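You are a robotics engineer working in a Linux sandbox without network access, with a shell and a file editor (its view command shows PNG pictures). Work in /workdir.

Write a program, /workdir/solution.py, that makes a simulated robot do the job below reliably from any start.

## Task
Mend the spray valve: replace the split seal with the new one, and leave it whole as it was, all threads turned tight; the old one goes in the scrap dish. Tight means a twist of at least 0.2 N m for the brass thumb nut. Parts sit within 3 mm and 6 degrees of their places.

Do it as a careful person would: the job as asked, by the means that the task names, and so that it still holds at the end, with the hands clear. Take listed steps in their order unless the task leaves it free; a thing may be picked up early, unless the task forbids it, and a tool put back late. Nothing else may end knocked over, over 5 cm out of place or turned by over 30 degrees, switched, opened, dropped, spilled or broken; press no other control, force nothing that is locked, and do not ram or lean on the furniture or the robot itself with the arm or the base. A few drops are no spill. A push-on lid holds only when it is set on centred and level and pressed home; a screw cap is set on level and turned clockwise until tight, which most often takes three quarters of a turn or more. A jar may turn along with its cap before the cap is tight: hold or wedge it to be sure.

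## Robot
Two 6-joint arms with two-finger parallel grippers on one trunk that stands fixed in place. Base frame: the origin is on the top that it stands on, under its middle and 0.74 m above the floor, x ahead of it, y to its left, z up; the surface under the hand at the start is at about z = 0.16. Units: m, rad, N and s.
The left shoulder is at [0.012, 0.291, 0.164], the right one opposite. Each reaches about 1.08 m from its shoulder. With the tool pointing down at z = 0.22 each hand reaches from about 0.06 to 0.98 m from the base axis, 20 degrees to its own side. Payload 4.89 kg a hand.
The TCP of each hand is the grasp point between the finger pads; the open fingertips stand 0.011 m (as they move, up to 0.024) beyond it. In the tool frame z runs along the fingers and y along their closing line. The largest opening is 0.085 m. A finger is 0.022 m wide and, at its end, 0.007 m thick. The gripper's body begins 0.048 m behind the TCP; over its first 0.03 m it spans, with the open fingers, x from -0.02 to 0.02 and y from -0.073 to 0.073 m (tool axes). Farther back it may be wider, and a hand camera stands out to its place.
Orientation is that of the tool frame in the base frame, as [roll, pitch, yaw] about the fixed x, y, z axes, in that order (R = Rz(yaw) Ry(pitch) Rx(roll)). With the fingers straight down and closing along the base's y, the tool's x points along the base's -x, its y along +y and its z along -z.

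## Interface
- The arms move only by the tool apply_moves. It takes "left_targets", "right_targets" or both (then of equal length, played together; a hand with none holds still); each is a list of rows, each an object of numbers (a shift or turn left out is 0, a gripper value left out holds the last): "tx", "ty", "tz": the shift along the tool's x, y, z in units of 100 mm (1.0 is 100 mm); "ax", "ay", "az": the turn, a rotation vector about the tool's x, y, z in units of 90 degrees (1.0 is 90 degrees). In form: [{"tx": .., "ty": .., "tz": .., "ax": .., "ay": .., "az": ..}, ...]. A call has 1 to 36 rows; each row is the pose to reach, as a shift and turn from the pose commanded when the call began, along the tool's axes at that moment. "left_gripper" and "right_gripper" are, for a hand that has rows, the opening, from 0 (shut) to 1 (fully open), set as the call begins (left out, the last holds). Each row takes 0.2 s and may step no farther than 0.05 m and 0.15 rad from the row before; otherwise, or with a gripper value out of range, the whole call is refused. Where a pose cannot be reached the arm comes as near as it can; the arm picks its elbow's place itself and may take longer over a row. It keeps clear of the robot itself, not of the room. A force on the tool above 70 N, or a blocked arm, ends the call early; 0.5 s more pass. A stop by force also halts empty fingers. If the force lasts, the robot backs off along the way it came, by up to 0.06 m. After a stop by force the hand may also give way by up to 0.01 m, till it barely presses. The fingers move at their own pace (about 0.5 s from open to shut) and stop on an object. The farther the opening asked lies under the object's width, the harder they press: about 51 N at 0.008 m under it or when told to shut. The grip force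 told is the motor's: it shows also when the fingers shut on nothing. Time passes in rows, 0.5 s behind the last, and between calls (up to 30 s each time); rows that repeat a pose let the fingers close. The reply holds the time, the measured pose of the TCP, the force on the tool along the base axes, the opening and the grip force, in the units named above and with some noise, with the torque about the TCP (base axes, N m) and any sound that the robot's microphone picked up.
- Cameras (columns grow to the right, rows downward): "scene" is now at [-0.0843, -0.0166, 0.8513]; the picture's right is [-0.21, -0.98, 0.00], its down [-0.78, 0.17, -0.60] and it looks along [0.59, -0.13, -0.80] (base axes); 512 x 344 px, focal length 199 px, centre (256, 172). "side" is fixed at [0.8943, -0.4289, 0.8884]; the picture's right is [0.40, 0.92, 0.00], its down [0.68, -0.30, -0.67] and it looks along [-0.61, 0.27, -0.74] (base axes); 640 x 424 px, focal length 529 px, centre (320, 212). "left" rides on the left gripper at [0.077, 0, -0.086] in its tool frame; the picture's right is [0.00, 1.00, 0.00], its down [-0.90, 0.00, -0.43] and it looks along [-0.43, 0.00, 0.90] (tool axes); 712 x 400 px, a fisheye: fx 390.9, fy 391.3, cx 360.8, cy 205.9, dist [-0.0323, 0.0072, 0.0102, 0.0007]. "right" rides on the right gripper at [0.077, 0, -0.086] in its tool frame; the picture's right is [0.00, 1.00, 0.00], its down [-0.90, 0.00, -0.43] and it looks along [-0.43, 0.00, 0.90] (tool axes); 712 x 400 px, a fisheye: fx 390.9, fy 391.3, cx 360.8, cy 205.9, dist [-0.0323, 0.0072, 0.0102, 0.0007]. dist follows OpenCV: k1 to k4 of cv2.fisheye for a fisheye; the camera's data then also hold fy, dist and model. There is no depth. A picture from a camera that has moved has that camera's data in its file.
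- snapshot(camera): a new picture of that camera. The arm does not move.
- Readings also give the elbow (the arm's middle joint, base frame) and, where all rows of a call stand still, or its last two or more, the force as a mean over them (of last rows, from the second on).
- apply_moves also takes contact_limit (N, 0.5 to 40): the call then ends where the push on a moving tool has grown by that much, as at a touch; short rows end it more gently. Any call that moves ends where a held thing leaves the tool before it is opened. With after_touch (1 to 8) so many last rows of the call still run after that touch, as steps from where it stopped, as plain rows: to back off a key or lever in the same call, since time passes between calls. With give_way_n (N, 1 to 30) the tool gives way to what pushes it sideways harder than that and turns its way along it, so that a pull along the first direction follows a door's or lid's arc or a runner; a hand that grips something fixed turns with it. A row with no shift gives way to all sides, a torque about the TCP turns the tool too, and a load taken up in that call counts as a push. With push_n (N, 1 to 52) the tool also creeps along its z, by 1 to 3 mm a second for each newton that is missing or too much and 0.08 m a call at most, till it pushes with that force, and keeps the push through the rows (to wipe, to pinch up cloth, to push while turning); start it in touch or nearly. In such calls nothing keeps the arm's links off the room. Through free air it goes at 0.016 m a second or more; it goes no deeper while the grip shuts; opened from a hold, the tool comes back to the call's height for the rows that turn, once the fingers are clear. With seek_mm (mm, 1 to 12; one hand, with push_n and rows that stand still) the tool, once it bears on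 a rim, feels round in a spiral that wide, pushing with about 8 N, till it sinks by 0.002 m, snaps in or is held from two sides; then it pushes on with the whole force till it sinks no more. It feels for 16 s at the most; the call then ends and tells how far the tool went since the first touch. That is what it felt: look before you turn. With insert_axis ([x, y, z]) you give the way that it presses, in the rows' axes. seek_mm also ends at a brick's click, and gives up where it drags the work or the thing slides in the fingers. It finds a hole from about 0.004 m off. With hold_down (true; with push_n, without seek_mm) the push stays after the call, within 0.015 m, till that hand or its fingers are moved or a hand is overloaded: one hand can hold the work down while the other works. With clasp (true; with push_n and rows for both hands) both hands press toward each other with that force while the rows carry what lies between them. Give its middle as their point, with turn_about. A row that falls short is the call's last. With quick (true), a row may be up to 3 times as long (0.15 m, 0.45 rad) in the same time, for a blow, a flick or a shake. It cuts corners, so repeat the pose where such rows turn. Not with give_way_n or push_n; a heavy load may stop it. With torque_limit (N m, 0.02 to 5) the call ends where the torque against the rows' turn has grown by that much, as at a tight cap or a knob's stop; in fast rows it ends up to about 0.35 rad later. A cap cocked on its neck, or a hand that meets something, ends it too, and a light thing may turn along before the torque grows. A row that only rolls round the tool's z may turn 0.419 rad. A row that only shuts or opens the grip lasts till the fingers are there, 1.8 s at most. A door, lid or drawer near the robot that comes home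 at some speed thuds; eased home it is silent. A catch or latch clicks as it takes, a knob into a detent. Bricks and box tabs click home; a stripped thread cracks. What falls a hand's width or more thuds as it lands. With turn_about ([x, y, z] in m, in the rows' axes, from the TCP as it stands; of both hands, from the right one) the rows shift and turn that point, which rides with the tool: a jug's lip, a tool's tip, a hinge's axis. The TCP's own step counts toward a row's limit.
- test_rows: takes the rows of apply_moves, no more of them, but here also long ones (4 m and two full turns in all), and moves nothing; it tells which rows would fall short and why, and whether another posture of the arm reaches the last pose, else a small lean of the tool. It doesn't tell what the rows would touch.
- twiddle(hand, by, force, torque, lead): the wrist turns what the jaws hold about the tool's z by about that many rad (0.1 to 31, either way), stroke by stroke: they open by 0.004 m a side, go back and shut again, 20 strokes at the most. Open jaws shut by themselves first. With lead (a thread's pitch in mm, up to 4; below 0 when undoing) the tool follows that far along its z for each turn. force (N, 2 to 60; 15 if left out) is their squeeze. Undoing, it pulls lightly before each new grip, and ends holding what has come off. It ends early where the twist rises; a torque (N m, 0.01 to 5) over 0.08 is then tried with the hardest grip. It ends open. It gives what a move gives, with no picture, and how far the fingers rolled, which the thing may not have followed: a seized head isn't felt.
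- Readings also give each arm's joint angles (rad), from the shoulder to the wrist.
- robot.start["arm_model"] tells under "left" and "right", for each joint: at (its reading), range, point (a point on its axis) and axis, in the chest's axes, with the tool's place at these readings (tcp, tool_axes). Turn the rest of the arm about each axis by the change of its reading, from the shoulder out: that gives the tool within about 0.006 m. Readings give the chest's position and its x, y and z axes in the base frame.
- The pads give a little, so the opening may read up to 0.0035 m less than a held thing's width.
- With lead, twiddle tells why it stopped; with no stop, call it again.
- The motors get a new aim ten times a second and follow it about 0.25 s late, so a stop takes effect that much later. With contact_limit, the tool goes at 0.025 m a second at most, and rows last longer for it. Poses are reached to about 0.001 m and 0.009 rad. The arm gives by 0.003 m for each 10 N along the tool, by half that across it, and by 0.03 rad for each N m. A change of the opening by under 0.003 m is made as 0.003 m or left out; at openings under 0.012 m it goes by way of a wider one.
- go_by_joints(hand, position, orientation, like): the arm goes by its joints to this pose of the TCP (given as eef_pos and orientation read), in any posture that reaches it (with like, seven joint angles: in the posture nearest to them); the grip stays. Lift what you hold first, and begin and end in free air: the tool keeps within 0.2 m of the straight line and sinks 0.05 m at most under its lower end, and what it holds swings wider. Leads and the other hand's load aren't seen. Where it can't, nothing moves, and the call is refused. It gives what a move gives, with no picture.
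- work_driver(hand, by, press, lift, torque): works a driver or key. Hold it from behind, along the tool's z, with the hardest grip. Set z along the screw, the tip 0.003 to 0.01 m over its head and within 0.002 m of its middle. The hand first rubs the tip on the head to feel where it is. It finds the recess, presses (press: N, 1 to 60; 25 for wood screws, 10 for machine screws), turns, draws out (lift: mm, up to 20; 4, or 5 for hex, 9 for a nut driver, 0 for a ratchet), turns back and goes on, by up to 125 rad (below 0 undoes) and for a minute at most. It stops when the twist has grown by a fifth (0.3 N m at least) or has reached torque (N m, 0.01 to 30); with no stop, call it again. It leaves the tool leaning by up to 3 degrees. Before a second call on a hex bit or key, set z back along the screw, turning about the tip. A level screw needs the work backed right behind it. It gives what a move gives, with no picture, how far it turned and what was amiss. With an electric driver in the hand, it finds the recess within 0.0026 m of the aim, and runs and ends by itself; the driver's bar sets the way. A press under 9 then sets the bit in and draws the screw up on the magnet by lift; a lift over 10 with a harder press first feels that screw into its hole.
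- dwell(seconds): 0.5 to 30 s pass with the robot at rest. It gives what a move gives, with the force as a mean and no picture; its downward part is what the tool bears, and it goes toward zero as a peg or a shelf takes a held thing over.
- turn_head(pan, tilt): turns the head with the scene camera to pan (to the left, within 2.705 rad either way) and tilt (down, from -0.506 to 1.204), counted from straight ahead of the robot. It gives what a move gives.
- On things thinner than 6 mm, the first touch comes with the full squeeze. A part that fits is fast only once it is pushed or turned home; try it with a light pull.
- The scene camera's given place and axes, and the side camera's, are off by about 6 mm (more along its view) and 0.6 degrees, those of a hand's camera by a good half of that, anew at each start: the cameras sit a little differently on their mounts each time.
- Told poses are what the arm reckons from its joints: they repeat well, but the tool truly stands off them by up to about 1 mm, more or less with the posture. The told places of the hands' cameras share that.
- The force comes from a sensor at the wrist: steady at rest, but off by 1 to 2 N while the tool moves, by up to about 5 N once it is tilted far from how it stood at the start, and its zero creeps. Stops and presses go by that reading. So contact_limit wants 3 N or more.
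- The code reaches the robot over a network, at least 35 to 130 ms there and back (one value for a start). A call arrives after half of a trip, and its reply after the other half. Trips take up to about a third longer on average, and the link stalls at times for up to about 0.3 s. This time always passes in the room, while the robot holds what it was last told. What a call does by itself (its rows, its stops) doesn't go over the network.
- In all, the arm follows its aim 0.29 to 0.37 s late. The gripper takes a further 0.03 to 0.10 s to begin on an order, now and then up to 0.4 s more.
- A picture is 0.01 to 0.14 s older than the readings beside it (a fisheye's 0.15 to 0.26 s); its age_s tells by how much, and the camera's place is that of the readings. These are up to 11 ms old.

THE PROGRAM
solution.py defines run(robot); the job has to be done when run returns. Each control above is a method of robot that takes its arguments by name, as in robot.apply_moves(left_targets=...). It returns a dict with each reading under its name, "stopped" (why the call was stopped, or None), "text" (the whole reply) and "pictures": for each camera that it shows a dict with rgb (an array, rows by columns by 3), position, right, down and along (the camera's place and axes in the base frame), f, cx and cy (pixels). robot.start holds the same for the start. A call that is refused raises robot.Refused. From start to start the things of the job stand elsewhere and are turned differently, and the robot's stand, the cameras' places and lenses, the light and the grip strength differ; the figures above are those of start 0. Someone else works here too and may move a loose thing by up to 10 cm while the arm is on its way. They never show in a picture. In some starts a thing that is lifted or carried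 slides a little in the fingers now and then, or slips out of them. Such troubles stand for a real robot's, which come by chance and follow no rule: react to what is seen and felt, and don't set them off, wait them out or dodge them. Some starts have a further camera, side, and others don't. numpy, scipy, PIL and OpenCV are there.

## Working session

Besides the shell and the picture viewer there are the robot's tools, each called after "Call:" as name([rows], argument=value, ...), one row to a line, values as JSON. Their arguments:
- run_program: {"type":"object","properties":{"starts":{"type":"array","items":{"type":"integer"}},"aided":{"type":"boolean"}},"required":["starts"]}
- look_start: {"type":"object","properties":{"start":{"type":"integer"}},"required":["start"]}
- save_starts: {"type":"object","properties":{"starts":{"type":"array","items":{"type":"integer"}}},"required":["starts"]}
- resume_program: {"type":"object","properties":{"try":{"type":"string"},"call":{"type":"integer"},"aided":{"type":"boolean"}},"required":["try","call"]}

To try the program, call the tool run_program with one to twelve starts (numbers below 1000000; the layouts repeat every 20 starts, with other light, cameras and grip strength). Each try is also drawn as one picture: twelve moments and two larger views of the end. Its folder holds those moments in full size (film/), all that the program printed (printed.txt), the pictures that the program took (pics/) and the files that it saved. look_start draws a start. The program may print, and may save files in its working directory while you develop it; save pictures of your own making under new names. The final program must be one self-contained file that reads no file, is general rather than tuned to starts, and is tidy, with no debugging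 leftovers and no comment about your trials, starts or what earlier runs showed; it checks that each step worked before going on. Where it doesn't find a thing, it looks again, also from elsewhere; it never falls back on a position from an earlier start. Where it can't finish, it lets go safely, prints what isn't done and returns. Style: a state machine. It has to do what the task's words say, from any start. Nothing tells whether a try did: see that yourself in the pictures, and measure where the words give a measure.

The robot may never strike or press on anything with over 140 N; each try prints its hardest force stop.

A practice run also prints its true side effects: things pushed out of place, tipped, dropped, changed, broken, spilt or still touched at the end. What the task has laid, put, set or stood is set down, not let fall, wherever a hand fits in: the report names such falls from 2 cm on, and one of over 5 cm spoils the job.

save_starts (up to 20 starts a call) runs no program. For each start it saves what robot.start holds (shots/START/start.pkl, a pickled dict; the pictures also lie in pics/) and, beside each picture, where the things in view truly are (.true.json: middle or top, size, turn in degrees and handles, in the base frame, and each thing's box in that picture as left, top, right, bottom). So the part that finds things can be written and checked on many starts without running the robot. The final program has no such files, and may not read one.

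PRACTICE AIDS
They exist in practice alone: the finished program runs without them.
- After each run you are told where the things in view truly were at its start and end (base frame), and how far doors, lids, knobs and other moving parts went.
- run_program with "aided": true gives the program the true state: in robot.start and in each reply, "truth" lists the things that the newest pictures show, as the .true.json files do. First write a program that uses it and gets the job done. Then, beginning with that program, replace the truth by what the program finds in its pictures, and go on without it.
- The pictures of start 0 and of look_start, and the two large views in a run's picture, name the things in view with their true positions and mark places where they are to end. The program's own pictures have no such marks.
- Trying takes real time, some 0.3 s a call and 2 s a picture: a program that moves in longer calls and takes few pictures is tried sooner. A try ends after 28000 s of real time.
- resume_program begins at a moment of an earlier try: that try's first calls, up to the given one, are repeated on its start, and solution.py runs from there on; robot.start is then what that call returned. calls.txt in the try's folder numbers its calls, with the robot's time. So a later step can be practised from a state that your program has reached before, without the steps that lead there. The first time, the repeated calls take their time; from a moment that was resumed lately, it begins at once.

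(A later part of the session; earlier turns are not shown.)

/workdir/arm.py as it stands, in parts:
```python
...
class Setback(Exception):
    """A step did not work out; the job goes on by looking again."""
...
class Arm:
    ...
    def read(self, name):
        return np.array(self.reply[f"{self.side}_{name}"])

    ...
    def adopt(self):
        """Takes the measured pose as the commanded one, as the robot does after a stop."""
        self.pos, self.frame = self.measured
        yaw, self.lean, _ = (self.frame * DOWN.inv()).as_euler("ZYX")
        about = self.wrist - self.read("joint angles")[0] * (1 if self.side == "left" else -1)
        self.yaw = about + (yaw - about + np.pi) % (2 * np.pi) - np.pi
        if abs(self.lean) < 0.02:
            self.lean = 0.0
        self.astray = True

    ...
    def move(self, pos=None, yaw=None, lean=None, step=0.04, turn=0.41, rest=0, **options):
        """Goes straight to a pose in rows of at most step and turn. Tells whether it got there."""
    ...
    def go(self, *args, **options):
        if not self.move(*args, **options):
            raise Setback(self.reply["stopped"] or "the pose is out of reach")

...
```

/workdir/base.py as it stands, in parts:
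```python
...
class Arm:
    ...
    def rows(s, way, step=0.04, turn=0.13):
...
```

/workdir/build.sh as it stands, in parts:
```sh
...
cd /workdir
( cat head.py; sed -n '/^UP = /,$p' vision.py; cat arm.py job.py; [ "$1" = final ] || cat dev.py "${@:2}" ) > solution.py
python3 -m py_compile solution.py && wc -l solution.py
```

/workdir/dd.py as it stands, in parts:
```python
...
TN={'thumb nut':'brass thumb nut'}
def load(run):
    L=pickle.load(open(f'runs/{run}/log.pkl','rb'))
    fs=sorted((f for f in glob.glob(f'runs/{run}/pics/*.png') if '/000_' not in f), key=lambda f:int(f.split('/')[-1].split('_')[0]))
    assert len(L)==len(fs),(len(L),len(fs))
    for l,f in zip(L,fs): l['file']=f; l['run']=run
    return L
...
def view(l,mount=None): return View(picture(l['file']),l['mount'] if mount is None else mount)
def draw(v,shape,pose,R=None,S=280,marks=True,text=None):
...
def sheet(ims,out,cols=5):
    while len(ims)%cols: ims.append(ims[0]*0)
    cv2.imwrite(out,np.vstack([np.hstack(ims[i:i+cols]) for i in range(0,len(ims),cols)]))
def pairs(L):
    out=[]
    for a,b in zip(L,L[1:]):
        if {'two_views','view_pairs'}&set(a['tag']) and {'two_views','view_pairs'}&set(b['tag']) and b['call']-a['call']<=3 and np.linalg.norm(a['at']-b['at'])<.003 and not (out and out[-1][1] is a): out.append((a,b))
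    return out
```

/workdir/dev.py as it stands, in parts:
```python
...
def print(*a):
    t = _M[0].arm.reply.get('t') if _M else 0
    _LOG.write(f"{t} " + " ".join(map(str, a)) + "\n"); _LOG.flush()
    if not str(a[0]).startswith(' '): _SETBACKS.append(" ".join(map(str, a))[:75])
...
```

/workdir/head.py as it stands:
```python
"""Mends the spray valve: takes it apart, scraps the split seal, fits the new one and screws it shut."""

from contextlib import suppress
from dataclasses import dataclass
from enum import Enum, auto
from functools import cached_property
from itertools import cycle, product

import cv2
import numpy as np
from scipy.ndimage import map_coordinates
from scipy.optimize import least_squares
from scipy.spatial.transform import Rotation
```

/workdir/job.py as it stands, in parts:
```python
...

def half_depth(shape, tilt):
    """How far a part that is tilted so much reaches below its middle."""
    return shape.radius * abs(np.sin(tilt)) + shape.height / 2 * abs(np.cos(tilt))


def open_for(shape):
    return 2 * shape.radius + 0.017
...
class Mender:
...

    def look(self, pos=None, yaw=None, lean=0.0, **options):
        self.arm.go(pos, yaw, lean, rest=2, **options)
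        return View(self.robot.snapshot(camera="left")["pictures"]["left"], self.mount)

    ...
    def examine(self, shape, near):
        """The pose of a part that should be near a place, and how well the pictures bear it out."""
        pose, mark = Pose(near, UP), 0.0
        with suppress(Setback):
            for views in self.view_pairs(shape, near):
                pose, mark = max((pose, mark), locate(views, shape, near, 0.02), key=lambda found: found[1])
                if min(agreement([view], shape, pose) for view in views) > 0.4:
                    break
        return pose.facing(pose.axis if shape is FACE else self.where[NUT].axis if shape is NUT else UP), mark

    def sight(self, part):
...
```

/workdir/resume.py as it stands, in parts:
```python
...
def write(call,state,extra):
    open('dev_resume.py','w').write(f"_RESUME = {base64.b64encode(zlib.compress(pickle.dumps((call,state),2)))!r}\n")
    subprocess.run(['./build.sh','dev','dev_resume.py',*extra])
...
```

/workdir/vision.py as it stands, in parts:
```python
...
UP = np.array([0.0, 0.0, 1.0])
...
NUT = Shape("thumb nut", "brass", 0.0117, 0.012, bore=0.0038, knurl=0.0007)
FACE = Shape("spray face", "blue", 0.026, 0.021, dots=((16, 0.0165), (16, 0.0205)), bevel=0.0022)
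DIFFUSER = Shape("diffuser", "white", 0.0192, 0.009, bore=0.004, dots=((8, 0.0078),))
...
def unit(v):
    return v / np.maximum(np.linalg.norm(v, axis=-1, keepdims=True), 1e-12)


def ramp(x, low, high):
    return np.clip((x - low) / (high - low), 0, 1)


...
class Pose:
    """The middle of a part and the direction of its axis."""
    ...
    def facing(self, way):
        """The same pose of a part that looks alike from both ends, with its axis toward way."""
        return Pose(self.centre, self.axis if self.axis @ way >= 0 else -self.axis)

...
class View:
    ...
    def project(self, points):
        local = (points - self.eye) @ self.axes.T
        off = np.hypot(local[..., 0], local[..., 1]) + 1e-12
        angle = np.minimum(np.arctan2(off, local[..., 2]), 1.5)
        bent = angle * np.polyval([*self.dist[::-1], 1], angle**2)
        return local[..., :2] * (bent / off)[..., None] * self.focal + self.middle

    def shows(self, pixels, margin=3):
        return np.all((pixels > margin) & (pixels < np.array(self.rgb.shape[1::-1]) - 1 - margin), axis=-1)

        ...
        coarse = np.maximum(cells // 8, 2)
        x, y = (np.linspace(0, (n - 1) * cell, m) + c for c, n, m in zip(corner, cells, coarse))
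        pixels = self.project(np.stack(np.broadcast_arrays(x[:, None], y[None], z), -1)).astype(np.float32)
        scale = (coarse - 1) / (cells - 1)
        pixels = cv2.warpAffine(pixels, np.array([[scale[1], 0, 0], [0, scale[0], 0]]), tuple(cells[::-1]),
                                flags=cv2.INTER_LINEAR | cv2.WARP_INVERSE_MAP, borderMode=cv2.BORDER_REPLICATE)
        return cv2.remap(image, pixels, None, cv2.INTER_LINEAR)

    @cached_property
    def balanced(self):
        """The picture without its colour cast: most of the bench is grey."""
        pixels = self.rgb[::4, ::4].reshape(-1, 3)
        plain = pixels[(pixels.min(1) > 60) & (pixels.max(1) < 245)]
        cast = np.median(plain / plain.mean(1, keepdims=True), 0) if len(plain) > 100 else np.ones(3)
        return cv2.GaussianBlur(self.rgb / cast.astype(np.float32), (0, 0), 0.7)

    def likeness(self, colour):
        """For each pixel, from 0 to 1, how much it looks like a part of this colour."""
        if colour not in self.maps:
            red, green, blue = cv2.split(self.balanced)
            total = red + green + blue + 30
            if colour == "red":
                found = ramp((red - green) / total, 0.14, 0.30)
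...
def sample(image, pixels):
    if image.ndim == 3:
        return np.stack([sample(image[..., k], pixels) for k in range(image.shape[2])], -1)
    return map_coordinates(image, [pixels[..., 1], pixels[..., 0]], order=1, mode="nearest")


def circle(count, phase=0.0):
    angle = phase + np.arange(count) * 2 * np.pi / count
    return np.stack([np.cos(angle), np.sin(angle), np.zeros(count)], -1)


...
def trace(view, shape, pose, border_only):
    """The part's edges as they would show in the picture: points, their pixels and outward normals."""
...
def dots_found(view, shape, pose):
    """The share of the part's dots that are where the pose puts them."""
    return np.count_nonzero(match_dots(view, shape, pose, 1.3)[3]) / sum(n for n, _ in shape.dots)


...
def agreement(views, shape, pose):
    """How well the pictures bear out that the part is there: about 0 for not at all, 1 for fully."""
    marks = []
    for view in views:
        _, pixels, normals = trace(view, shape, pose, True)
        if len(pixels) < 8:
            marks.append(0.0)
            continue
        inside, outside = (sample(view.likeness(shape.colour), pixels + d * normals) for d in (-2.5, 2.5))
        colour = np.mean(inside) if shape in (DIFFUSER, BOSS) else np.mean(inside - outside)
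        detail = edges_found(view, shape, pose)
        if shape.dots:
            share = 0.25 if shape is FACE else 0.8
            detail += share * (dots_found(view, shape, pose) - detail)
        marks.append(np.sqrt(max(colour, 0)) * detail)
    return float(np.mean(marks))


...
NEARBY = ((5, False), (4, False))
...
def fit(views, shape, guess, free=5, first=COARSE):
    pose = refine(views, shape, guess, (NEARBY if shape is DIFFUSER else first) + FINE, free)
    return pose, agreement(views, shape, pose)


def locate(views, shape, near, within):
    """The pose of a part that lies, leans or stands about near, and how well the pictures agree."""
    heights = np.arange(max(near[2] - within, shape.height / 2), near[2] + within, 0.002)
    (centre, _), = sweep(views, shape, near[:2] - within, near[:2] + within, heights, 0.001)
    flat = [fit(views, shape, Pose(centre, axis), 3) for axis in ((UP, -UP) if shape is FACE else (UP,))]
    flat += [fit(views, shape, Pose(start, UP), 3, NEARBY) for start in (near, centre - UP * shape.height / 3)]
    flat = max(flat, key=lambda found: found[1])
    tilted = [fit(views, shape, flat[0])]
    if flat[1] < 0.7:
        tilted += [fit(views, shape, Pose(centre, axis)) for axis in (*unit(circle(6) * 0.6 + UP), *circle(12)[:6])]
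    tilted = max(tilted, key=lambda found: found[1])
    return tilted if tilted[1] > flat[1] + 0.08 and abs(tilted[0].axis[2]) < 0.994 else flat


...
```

View /workdir/v/a.png

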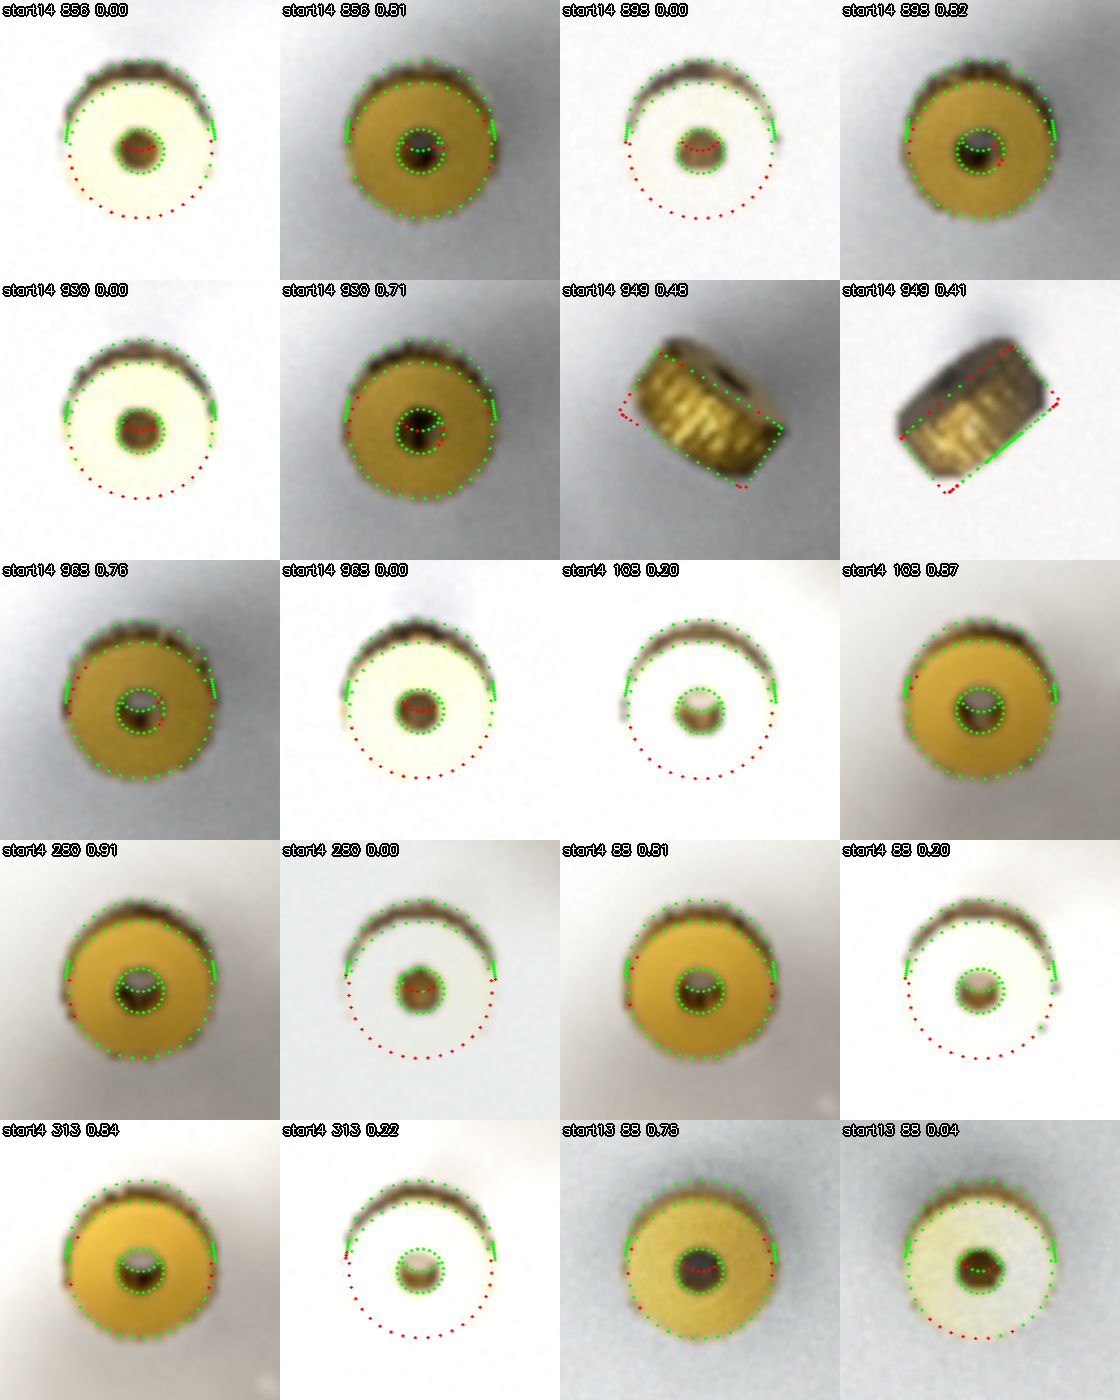

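```bash
cd /workdir && ls runs/020_start14/pics | head -4; sed -i 's/    assert len(L)==len(fs),(len(L),len(fs))/    fs=fs[-len(L):]/' dd.py && cat > t_a.py <<'EOF'
from dd import *
L=load('020_start14')
ims=[]
P=np.array([.2,.318,.019]); k=0
for l in L:
    if 228<l['call']<310 or 365<l['call']<368:
          v=view(l); p=v.project(P)
          if not v.shows(p): continue
          print(l['call'],l['at'],l['tag'][0],p.round(),l['truth'].get('diffuser'))
          ims.append(draw(v,DIFFUSER,Pose(P,UP),marks=False,text=l['call']))
sheet(ims[:20],'v/a.png',5)
EOF
python3 t_a.py | cut -c1-220; grep -n -B4 "out of reach" runs/020_start14/log.txt | cut -c1-250 | head -40
```

```text
1002_left.json
1002_left.png
1005_left.json
1005_left.png
229 [0.3288 0.2699 0.2509] overview [414. 143.] {'name': 'diffuser', 'centre': [0.2, 0.318, 0.019], 'size': [0.039, 0.037, 0.009], 'yaw': 102.0, 'tilt': 90, 'foot_top_z': [-0.008, 0.045]}
231 [0.329  0.07   0.2504] overview [593. 152.] {'name': 'diffuser', 'centre': [0.2, 0.318, 0.019], 'size': [0.039, 0.037, 0.009], 'yaw': 102.0, 'tilt': 90, 'foot_top_z': [-0.008, 0.045]}
233 [ 0.3294 -0.1303  0.2504] overview [703. 162.] {'name': 'diffuser', 'centre': [0.2, 0.318, 0.019], 'size': [0.039, 0.037, 0.009], 'yaw': 102.0, 'tilt': 90, 'foot_top_z': [-0.008, 0.045]}
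241 [0.3293 0.0704 0.2504] overview [618.  34.] {'name': 'diffuser', 'centre': [0.2, 0.318, 0.019], 'size': [0.039, 0.037, 0.009], 'yaw': 102.0, 'tilt': 90, 'foot_top_z': [-0.008, 0.045]}
243 [0.3282 0.2703 0.2507] overview [422.   6.] {'name': 'diffuser', 'centre': [0.2, 0.318, 0.019], 'size': [0.039, 0.037, 0.009], 'yaw': 102.0, 'tilt': 90, 'foot_top_z': [-0.008, 0.045]}
246 [0.2022 0.2968 0.165 ] view_pairs [390. 137.] {'name': 'diffuser', 'centre': [0.2, 0.318, 0.019], 'size': [0.039, 0.037, 0.009], 'yaw': 102.0, 'tilt': 90, 'foot_top_z': [-0.008, 0.045]}
248 [0.2022 0.2971 0.1655] view_pairs [391. 174.] {'name': 'diffuser', 'centre': [0.2, 0.318, 0.019], 'size': [0.039, 0.037, 0.009], 'yaw': 102.0, 'tilt': 90, 'foot_top_z': [-0.008, 0.045]}
251 [ 0.2294 -0.0321  0.1647] view_pairs [636. 335.] {'name': 'diffuser', 'centre': [0.2, 0.318, 0.019], 'size': [0.039, 0.037, 0.009], 'yaw': 102.0, 'tilt': 90, 'foot_top_z': [-0.008, 0.045]}
262 [0.1829 0.0384 0.1653] view_pairs [575. 342.] {'name': 'diffuser', 'centre': [0.2, 0.318, 0.019], 'size': [0.039, 0.037, 0.009], 'yaw': 102.0, 'tilt': 90, 'foot_top_z': [-0.008, 0.045]}
269 [ 0.2682 -0.0766  0.1647] view_pairs [671. 326.] {'name': 'diffuser', 'centre': [0.2, 0.318, 0.019], 'size': [0.039, 0.037, 0.009], 'yaw': 102.0, 'tilt': 90, 'foot_top_z': [-0.008, 0.045]}
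283 [0.2498 0.1097 0.1652] view_pairs [594. 262.] {'name': 'diffuser', 'centre': [0.2, 0.318, 0.019], 'size': [0.039, 0.037, 0.009], 'yaw': 102.0, 'tilt': 90, 'foot_top_z': [-0.008, 0.045]}
287 [0.2505 0.1092 0.1653] view_pairs [410. 375.] {'name': 'diffuser', 'centre': [0.2, 0.318, 0.019], 'size': [0.039, 0.037, 0.009], 'yaw': 102.0, 'tilt': 90, 'foot_top_z': [-0.008, 0.045]}
290 [0.3283 0.3401 0.221 ] overview [338. 134.] {'name': 'diffuser', 'centre': [0.2, 0.318, 0.019], 'size': [0.039, 0.037, 0.009], 'yaw': 102.0, 'tilt': 90, 'foot_top_z': [-0.008, 0.045]}
292 [0.3285 0.1399 0.2205] overview [551. 141.] {'name': 'diffuser', 'centre': [0.2, 0.318, 0.019], 'size': [0.039, 0.037, 0.009], 'yaw': 102.0, 'tilt': 90, 'foot_top_z': [-0.008, 0.045]}
294 [ 0.3295 -0.0599  0.2202] overview [686. 153.] {'name': 'diffuser', 'centre': [0.2, 0.318, 0.019], 'size': [0.039, 0.037, 0.009], 'yaw': 102.0, 'tilt': 90, 'foot_top_z': [-0.008, 0.045]}
302 [0.3288 0.1403 0.2201] overview [576.  20.] {'name': 'diffuser', 'centre': [0.2, 0.318, 0.019], 'size': [0.039, 0.037, 0.009], 'yaw': 102.0, 'tilt': 90, 'foot_top_z': [-0.008, 0.045]}
307 [0.2014 0.2975 0.165 ] view_pairs [389. 138.] {'name': 'diffuser', 'centre': [0.2, 0.318, 0.019], 'size': [0.039, 0.037, 0.009], 'yaw': 102.0, 'tilt': 90, 'foot_top_z': [-0.008, 0.045]}
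309 [0.2017 0.2971 0.1655] view_pairs [391. 175.] {'name': 'diffuser', 'centre': [0.2, 0.318, 0.019], 'size': [0.039, 0.037, 0.009], 'yaw': 102.0, 'tilt': 90, 'foot_top_z': [-0.008, 0.045]}
114-1262.0 find (diffuser): it is not seen
115-1262.0  == recover diffuser call 764
116-1266.7  == find diffuser call 766
117-1280.2    examine [250.8 109.1 4.5] -> [250.8 109.1 4.5] t0 mark 0.00 true [200.0 318.0 19.0] t90 pic 776
118:1293.0 find (diffuser): the pose is out of reach
```

View /workdir/v/a.png

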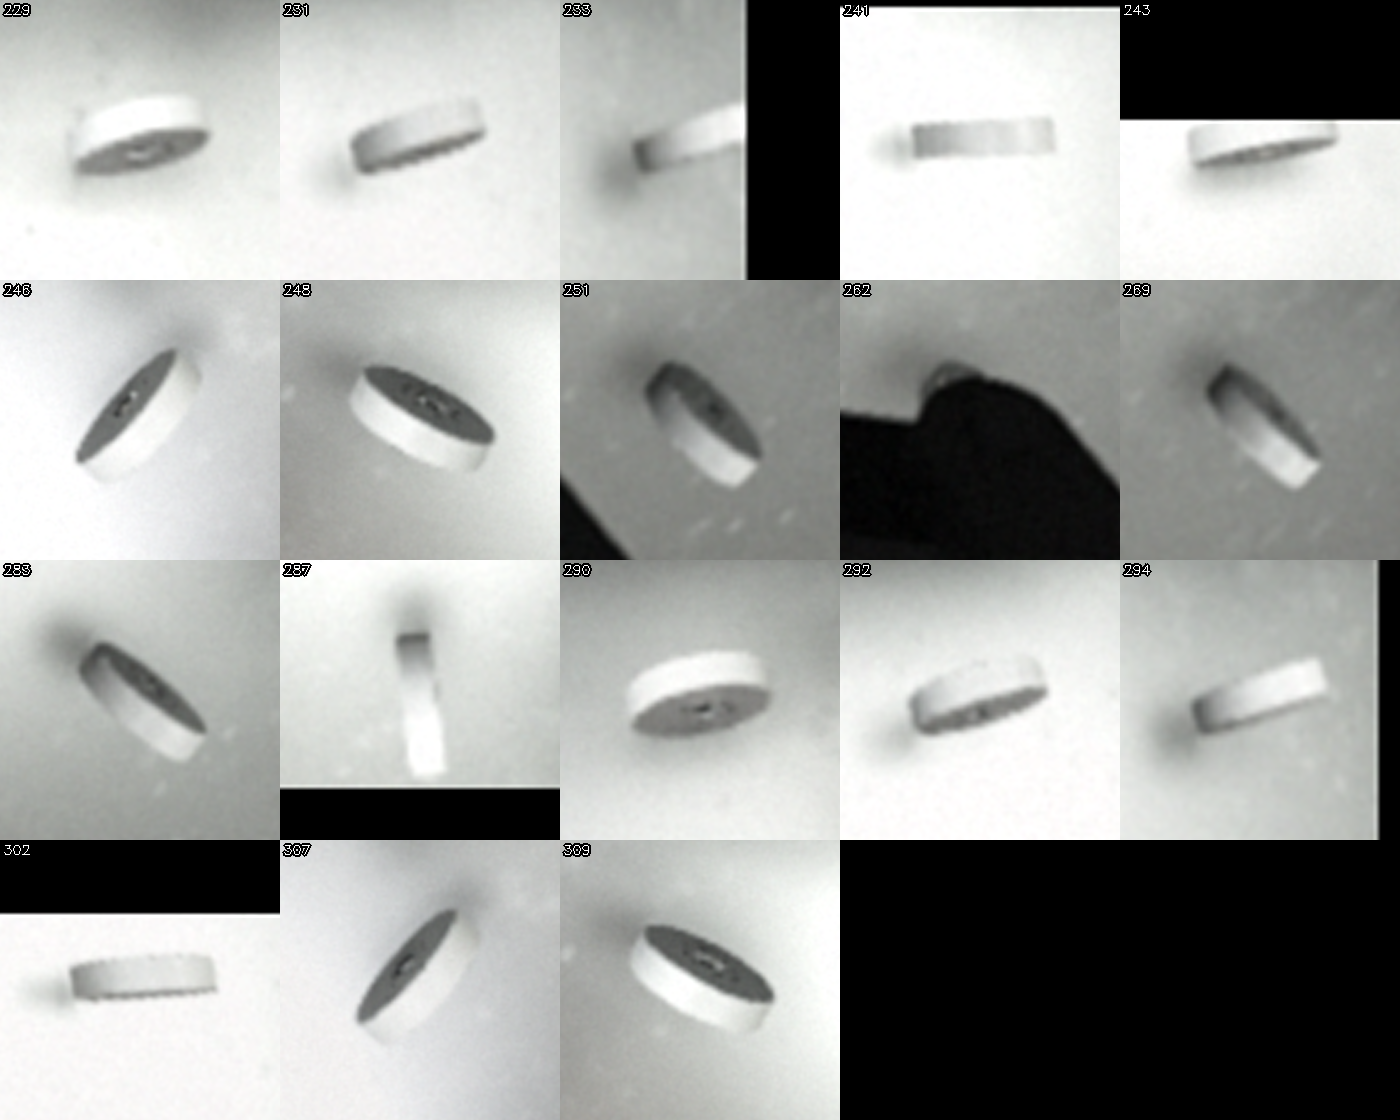

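```bash
cd /workdir && python3 - <<'EOF'
from dd import *
L=load('020_start14')
for l in L:
    if 770<l['call']<800: print(l['call'],l['at'],l['ori'],l['tag'][0])
EOF
sed -n 774,792p runs/020_start14/calls.txt; grep -n "fell_short\|out of reach" -r /workdir/core.py /workdir/motion.py | head -5
```

```text
772 [0.2599 0.1097 0.1644] [ 3.133 -0.004 -2.468] view_pairs
774 [0.2596 0.1097 0.1642] [-3.136 -0.004  1.214] view_pairs
776 [0.2598 0.1097 0.1649] [ 3.134e+00  2.000e-03 -1.520e+00] view_pairs
779 [0.3363 0.2723 0.25  ] [ 3.14  -0.609 -3.119] overview
781 [0.3407 0.072  0.2486] [ 3.14  -0.609 -3.118] overview
783 [ 0.3446 -0.1274  0.2479] [ 3.138 -0.609 -3.118] overview
790 [0.2505 0.1097 0.1649] [ 3.142 -0.005 -2.491] view_pairs
792 [0.2506 0.1095 0.1649] [-3.138e+00 -3.000e-03  2.492e+00] view_pairs
794 [0.2504 0.1097 0.1644] [ 3.140e+00 -2.000e-03 -1.537e+00] view_pairs
796 [0.2505 0.1094 0.1649] [-3.136  0.     1.192] view_pairs
799 [0.3297 0.3405 0.2199] [ 3.14  -0.604 -3.138] overview
774 1276.6 s snapshot
775 1280.2 s apply_moves
776 1280.3 s snapshot
777 1282.4 s apply_moves
778 1286.8 s apply_moves
779 1286.9 s snapshot
780 1289.0 s apply_moves
781 1289.0 s snapshot
782 1291.1 s apply_moves
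783 1291.1 s snapshot
784 1293.0 s apply_moves
785 1293.9 s apply_moves
786 1294.7 s apply_moves
787 1295.6 s apply_moves
788 1296.4 s apply_moves
789 1300.0 s apply_moves
790 1300.1 s snapshot
791 1302.0 s apply_moves
792 1302.1 s snapshot
/workdir/core.py:481:        if self.reply["stopped"] or self.fell_short or "push_n" in limits:
/workdir/core.py:489:    def fell_short(self):
/workdir/core.py:490:        return any("out of reach" in name for name in self.reply)
/workdir/core.py:515:            raise Setback(self.reply["stopped"] or "the pose is out of reach")
/workdir/core.py:528:            raise Setback(self.reply["stopped"] or "the pose is out of reach")
```

```bash
cd /workdir && python3 - <<'EOF'
s=open('vision.py').read()
def rep(a,b):
    global s
    assert s.count(a)==1,(s.count(a),a)
    s=s.replace(a,b)
rep('''        if shape.dots:
            share''','''        if shape.dots and abs(pose.axis[2]) > 0.4:
            share''')
rep('''def locate(views''','''def standing(views, shape, near):
    """The likeliest pose of a part that stands on its rim about near, going by its edges alone."""
    steps, options = np.arange(-0.03, 0.031, 0.0015), []
    centres = np.array([[near[0] + x, near[1] + y, shape.radius + 0.001] for x in steps for y in steps])
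    for axis in circle(32)[:16]:
        pose, score = Pose(centres.mean(0), axis), 1
        for view in views:
            points, _, normals = trace(view, shape, pose, False)
            pixels = view.project(centres[:, None] + points[::2] @ pose.frame)
            slope = abs(np.sum(sample(view.slopes, pixels) * normals[::2], -1))
            score = score * ramp(slope, 1, 6).sum(1) / max(len(points), 1)
        options.append((score.max(), Pose(centres[score.argmax()], axis)))
    return max(options, key=lambda option: option[0])[1]


def locate(views''')
rep('''        tilted += [fit(views, shape, Pose(centre, axis)) for axis in (*unit(circle(6) * 0.6 + UP), *circle(12)[:6])]
''','''        tilted += [fit(views, shape, Pose(centre, axis)) for axis in unit(circle(6) * 0.6 + UP)]
        if near[2] < 0.04:
            tilted.append(fit(views, shape, standing(views, shape, near), first=NEARBY))
''')
rep('''    @cached_property
    def dottiness''','''    @cached_property
    def slopes(self):
        """How fast the picture's blue changes along its columns and rows."""
        return np.stack(np.gradient(cv2.GaussianBlur(self.balanced[..., 2], (0, 0), 1.0))[::-1], -1)

    @cached_property
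    def dottiness''')
open('vision.py','w').write(s)
EOF
cat > t_stand.py <<'EOF'
from dd import *
import time
ims=[]
for run,part,sel in (('020_start14',DIFFUSER,None),('019_start14',NUT,(949,))):
  L=load(run); n=0
  for a,b in pairs(L):
    if sel and a['call'] not in sel: continue
    if a['part']!=part.name or a['call']<215: continue
    n+=1
    if n>40: break
    V=[view(a),view(b)]; near=np.array([*a['at'][:2],.0085]); t=time.time()
    T=b['truth'].get(TN.get(part.name,part.name)); 
    p,m=locate(V,part,near,.02)
    print(run,a['call'],np.round(near*1e3),np.round(p.centre*1e3,1),round(np.degrees(p.tilt)),round(m,2),T and T['centre'],f'{time.time()-t:.1f}')
    if m>.33 and len(ims)<20: ims+=[draw(v,part,p,text=f'{a["call"]} {m:.2f}') for v in V]
sheet(ims,'v/a.png',4)
EOF
python3 t_stand.py
```

```text
020_start14 220 [250. 109.   8.] [258.1 127.2   6.5] 0 0.0 [0.2, 0.318, 0.019] 0.9
020_start14 224 [250. 109.   8.] [258.9  91.2  26.5] 0 0.01 [0.2, 0.318, 0.019] 1.5
020_start14 246 [202. 297.   8.] [198.9 318.2  18.8] 89 0.77 [0.2, 0.318, 0.019] 1.5
020_start14 251 [229. -32.   8.] [209.3 -44.    3.8] 0 0.17 [0.2, 0.318, 0.019] 1.6
020_start14 255 [229. -32.   8.] [229.2 -32.7  10. ] 0 0.19 None 1.7
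020_start14 260 [183.  39.   8.] [189.5  11.9   9.6] 82 0.61 [0.2, 0.318, 0.019] 1.5
020_start14 264 [183.  38.   8.] [185.2  15.3  26.8] 87 0.37 [0.2, 0.318, 0.019] 1.5
020_start14 269 [268. -77.   8.] [247.4 -92.3  14.3] 0 0.11 [0.2, 0.318, 0.019] 1.6
020_start14 273 [268. -77.   8.] [242.5 -97.3  20. ] 84 0.27 None 1.6
020_start14 281 [250. 108.   8.] [241.3  76.8  10.4] 93 0.14 [0.2, 0.318, 0.019] 0.8
020_start14 285 [250. 110.   8.] [261.4  92.2  26.3] 0 0.0 [0.2, 0.318, 0.019] 1.4
020_start14 307 [201. 298.   8.] [198.9 317.9  18.7] 90 0.77 [0.2, 0.318, 0.019] 1.5
020_start14 312 [409. 159.   8.] [386.3 140.6  18.1] 0 0.08 [0.2, 0.318, 0.019] 1.6
020_start14 316 [410. 160.   8.] [390.3 140.4  27.4] 0 0.06 [0.2, 0.318, 0.019] 1.6
020_start14 321 [222. -18.   8.] [227.9 -23.8   8.5] 38 0.28 [0.2, 0.318, 0.019] 1.5
020_start14 325 [222. -18.   8.] [245.8 -20.7   5.5] 96 0.4 [0.2, 0.318, 0.019] 1.7
020_start14 330 [242.   9.   8.] [230.2 -18.6  27.3] 86 0.31 [0.2, 0.318, 0.019] 1.5
020_start14 334 [242.   9.   8.] [263.7 -10.5  14.8] 93 0.27 [0.2, 0.318, 0.019] 1.6
020_start14 342 [250. 109.   8.] [259.7  78.7  15.3] 81 0.09 [0.2, 0.318, 0.019] 0.8
020_start14 346 [250. 109.   8.] [262.7  92.2  25.8] 0 0.0 [0.2, 0.318, 0.019] 1.3
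020_start14 370 [410. 171.   8.] [389.6 153.5   9.5] 0 0.06 [0.2, 0.318, 0.019] 1.5
020_start14 374 [410. 171.   8.] [390.  149.7  19.1] 0 0.07 [0.2, 0.318, 0.019] 1.5
020_start14 379 [219.   2.   8.] [193.9 -20.6   5.4] 73 0.36 [0.2, 0.318, 0.019] 1.5
020_start14 383 [219.   2.   8.] [226.5  15.7  29.5] 30 0.25 [0.2, 0.318, 0.019] 1.6
020_start14 388 [249. -76.   8.] [231.8 -97.9  11.9] 84 0.47 [0.2, 0.318, 0.019] 1.7
020_start14 392 [249. -76.   8.] [247.7 -92.6  13. ] 0 0.15 None 1.6
020_start14 400 [250. 109.   8.] [247.4  78.8   8.7] 88 0.13 [0.2, 0.318, 0.019] 0.8
020_start14 404 [250. 109.   8.] [258.3  89.4  23.8] 0 0.01 [0.2, 0.318, 0.019] 1.5
020_start14 426 [228. -30.   8.] [211.7 -49.9  26.2] 0 0.16 [0.2, 0.318, 0.019] 1.5
020_start14 430 [229. -30.   8.] [238.5  -3.8   9.1] 97 0.4 None 1.7
020_start14 435 [204. 292.   8.] [198.9 318.4  18.4] 90 0.73 [0.2, 0.318, 0.019] 1.5
020_start14 440 [185.  41.   8.] [189.7  11.8   9.6] 83 0.6 [0.2, 0.318, 0.019] 1.6
020_start14 444 [186.  41.   8.] [184.3  18.2  27.9] 87 0.36 [0.2, 0.318, 0.019] 1.5
020_start14 449 [237.  -1.   8.] [236.2 -30.3  29. ] 87 0.27 [0.2, 0.318, 0.019] 1.5
020_start14 453 [237.  -1.   8.] [237.    1.3   9.6] 0 0.14 [0.2, 0.318, 0.019] 1.6
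020_start14 461 [251. 109.   8.] [242.5  76.9  10.2] 107 0.12 [0.2, 0.318, 0.019] 0.8
020_start14 465 [250. 109.   8.] [261.8  91.7  26.1] 0 0.01 [0.2, 0.318, 0.019] 1.3
020_start14 487 [203. 298.   8.] [198.8 317.9  19.2] 90 0.7 [0.2, 0.318, 0.019] 1.5
020_start14 492 [224.  45.   8.] [226.9  13.5  25.3] 85 0.26 [0.2, 0.318, 0.019] 1.6
020_start14 496 [225.  46.   8.] [235.6  21.1  17.8] 85 0.44 [0.2, 0.318, 0.019] 1.4
019_start14 949 [ 200. -181.    8.] [ 199.6 -183.1   13.5] 86 0.41 [0.201, -0.184, 0.012] 1.4
```

```bash
cd /workdir && python3 - <<'EOF'
s=open('vision.py').read()
def rep(a,b):
    global s
    assert s.count(a)==1,(s.count(a),a)
    s=s.replace(a,b)
rep('''            detail += share * (dots_found(view, shape, pose) - detail)
''','''            detail += share * (dots_found(view, shape, pose) - detail)
        elif shape is DIFFUSER:
            detail **= 2
''')
rep('''            tilted.append(fit(views, shape, standing(views, shape, near), first=NEARBY))
''','''            tilted.append(fit(views, shape, standing(views, shape, near), 3, NEARBY))
''')
rep('''    tilted = max(tilted, key=lambda found: found[1])
''','''    tilted = max(tilted, key=lambda found: found[1] * (found[0].centre[2] > half_depth(shape, found[0].tilt) - 0.005))
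''')
rep('''def standing(views''','''def half_depth(shape, tilt):
    """How far a part that is tilted so much reaches below its middle."""
    return shape.radius * abs(np.sin(tilt)) + shape.height / 2 * abs(np.cos(tilt))


def standing(views''')
open('vision.py','w').write(s)
s=open('job.py').read()
rep('''def half_depth(shape, tilt):
    """How far a part that is tilted so much reaches below its middle."""
    return shape.radius * abs(np.sin(tilt)) + shape.height / 2 * abs(np.cos(tilt))


''','')
rep('''    def look(self, pos=None, yaw=None, lean=0.0, **options):
        self.arm.go(pos, yaw, lean, rest=2, **options)
''','''    def look(self, pos=None, yaw=None, lean=0.0):
        """A picture from this pose, or from as near to it as the arm reaches."""
        if not self.arm.move(pos, yaw, lean, rest=2) and not self.arm.fell_short:
            raise Setback(self.arm.reply["stopped"])
        self.arm.adopt()
''')
rep('''        return pose.facing(pose.axis if shape is FACE else self.where[NUT].axis if shape is NUT else UP), mark
''','''        if shape is not FACE or abs(pose.axis[2]) < 0.4:
            pose = pose.facing(self.where[shape].axis if shape in (NUT, FACE) else UP)
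        return pose, mark
''')
open('job.py','w').write(s)
s=open('arm.py').read()
rep('''"""Takes the measured pose as the commanded one, as the robot does after a stop."""''','''"""Takes the measured pose as the commanded one, so that small errors don't add up."""''')
open('arm.py','w').write(s)
EOF
python3 t_stand.py | awk '{print $2,$(NF-5),$(NF-4),$(NF-3)}' | sort -k3 -n -r | head -12;  python3 t_stand.py | grep -E " (246|949|307|260|388) "; cat t_loc.py
```

```text
430 -28. 25.6] 0
273 -93.8 11.7] 0
307 90 0.64 [0.2,
246 90 0.63 [0.2,
435 90 0.58 [0.2,
487 90 0.53 [0.2,
949 90 0.43 [0.201,
383 30 0.25 [0.2,
496 0 0.18 [0.2,
492 0 0.18 [0.2,
330 0 0.17 [0.2,
264 0 0.17 [0.2,
020_start14 246 [202. 297.   8.] [199.  318.2  18.2] 90 0.63 [0.2, 0.318, 0.019] 1.5
020_start14 260 [183.  39.   8.] [182.4  38.4  10.2] 0 0.16 [0.2, 0.318, 0.019] 1.6
020_start14 307 [201. 298.   8.] [198.9 317.8  18.4] 90 0.64 [0.2, 0.318, 0.019] 1.6
020_start14 388 [249. -76.   8.] [242.6 -96.5  22.7] 0 0.14 [0.2, 0.318, 0.019] 1.7
019_start14 949 [ 200. -181.    8.] [ 200.1 -183.2   12.6] 90 0.43 [0.201, -0.184, 0.012] 1.4
from dd import *
import sys,time,vision,dataclasses
def cases(runs,part=None,maxn=4):
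    for run in runs:
        L=load(run); seen={}
        for a,b in pairs(L):
            if 'examine' not in a['tag'] or (part and a['part']!=part): continue
            name=TN.get(a['part'],a['part']); T=b['truth'].get(name) or a['truth'].get(name)
            if not T or np.linalg.norm(np.array(T['centre'][:2])-a['at'][:2])>.015: continue
            k=(name,round(T['centre'][2],3)); seen[k]=seen.get(k,0)+1
            if seen[k]<=maxn: yield run,a,b,NAMES[name],T
if __name__=='__main__':
  for run,a,b,shape,T in cases(sys.argv[1:],maxn=2):
    V=[view(a),view(b)]; c=np.array(T['centre']); t0=time.time()
    p,s=locate(V,shape,c+[.003,-.002,.002],.02)
    print(run[4:],b['call'],shape.name[:8],c[2],np.round((p.centre-c)*1e3,1),'tilt',round(np.degrees(p.tilt)),T['tilt'],'mark',round(s,2),'glare',[round(v.glare(c),2) for v in V],f'{time.time()-t0:.1f}s')
```

View /workdir/v/a.png

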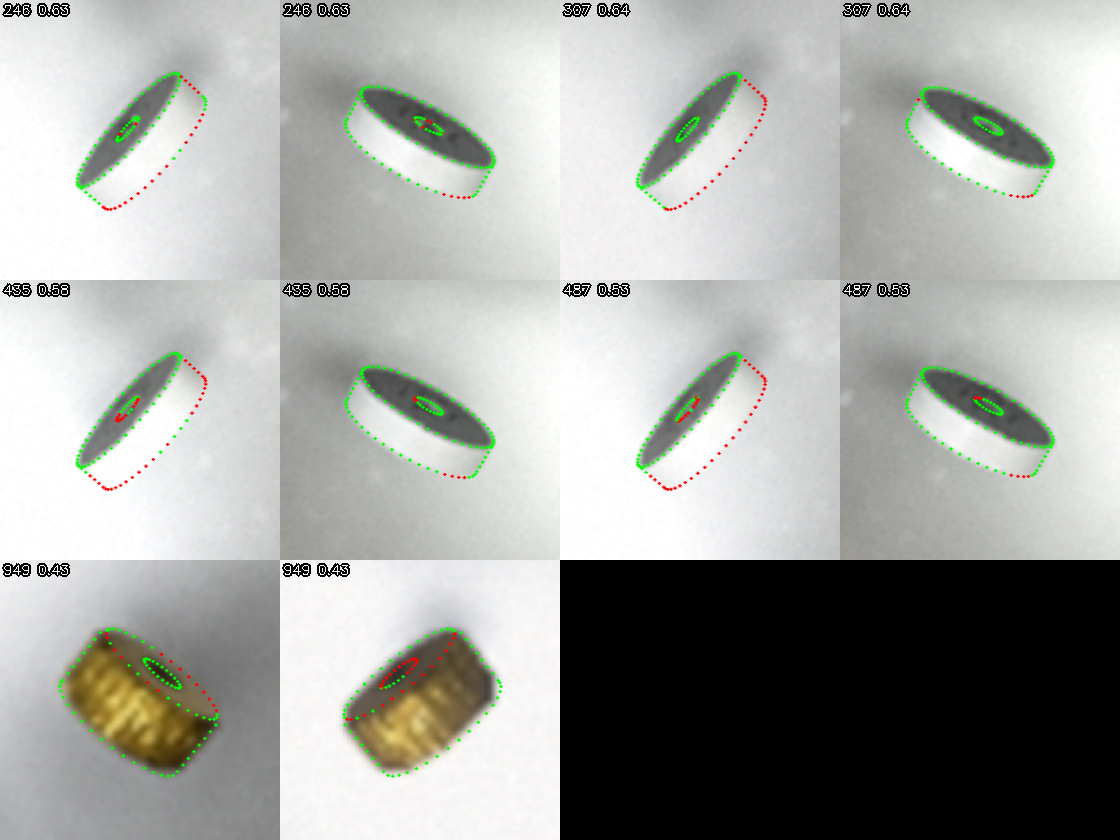

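```bash
cd /workdir; ls; wc -l head.py vision.py arm.py job.py dev.py; cat build.sh; cat hook.py; cat resume.py
```

```text
__pycache__
arm.py
base.py
body.py
body_collect.py
build.sh
cal0.py
core.py
dd.py
dev.py
dev_resume.py
ds.py
head.py
hook.py
job.py
job_v15.py
mont.py
motion.py
mounts.pkl
pics
resume.py
runs
shots
solution.py
start0
summ.py
t_a.py
t_close.py
t_dims.py
t_dims2.py
t_dims3.py
t_dims4.py
t_dish.py
t_dishpic.py
t_find.py
t_flat.py
t_hand.py
t_held.py
t_loc.py
t_roll.py
t_roll2.py
t_search.py
t_stand.py
v
vision.py
   14 head.py
  459 vision.py
  123 arm.py
  632 job.py
   86 dev.py
 1314 total
#!/bin/bash
cd /workdir
( cat head.py; sed -n '/^UP = /,$p' vision.py; cat arm.py job.py; [ "$1" = final ] || cat dev.py "${@:2}" ) > solution.py
python3 -m py_compile solution.py && wc -l solution.py
_LIMIT = 2000
def _undo_test(m, n=50):
    arm = m.arm; m.step = 7; m.stack.discard(NUT)
    first, last = m.at_nut()
    arm.go(yaw=first + 1, rest=2); zero = arm.read("wrist_torque")[2]; m.grip_nut(); T = []
    for _ in range(n):
        arm.go(yaw=arm.yaw + 0.04, rest=1); T.append(arm.read("wrist_torque")[2] - zero)
    print(" undo", np.round(T, 2)); m.let_go()
def _HOOK(m):
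    done = set(); lying = [True]
    def dropper(name, parts):
        f = getattr(Mender, name)
        def g(self):
            if self.part in parts and self.part not in done:
                done.add(self.part); arm = self.arm
                arm.go(lean=parts[self.part])
                arm.move(opening=0.07, rest=3); arm.go(lean=0.0)
                print(" DROPPED", self.part.name)
                raise Setback("dropped on purpose")
            return f(self)
        setattr(Mender, name, g)
    dropper('fit', {DIFFUSER: -0.6})
    ex = Mender.examine
    def examine(self, shape, near):
        pose, mark = ex(self, shape, near)
        if shape is FACE and lying[0]:
            if pose.tilt > 3: lying[0] = False; print(" now truly upside down")
            else: pose = Pose(pose.centre, -pose.axis)
        return pose, mark
    Mender.examine = examine
    m.run()
    _undo_test(m)
import sys,pickle,zlib,base64,subprocess
def write(call,state,extra):
    open('dev_resume.py','w').write(f"_RESUME = {base64.b64encode(zlib.compress(pickle.dumps((call,state),2)))!r}\n")
    subprocess.run(['./build.sh','dev','dev_resume.py',*extra])
if __name__=='__main__':
    S=pickle.load(open(f'runs/{sys.argv[1]}/states.pkl','rb')); c=int(sys.argv[2]); write(c,S[c],sys.argv[3:]); print(S[c][0])
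```

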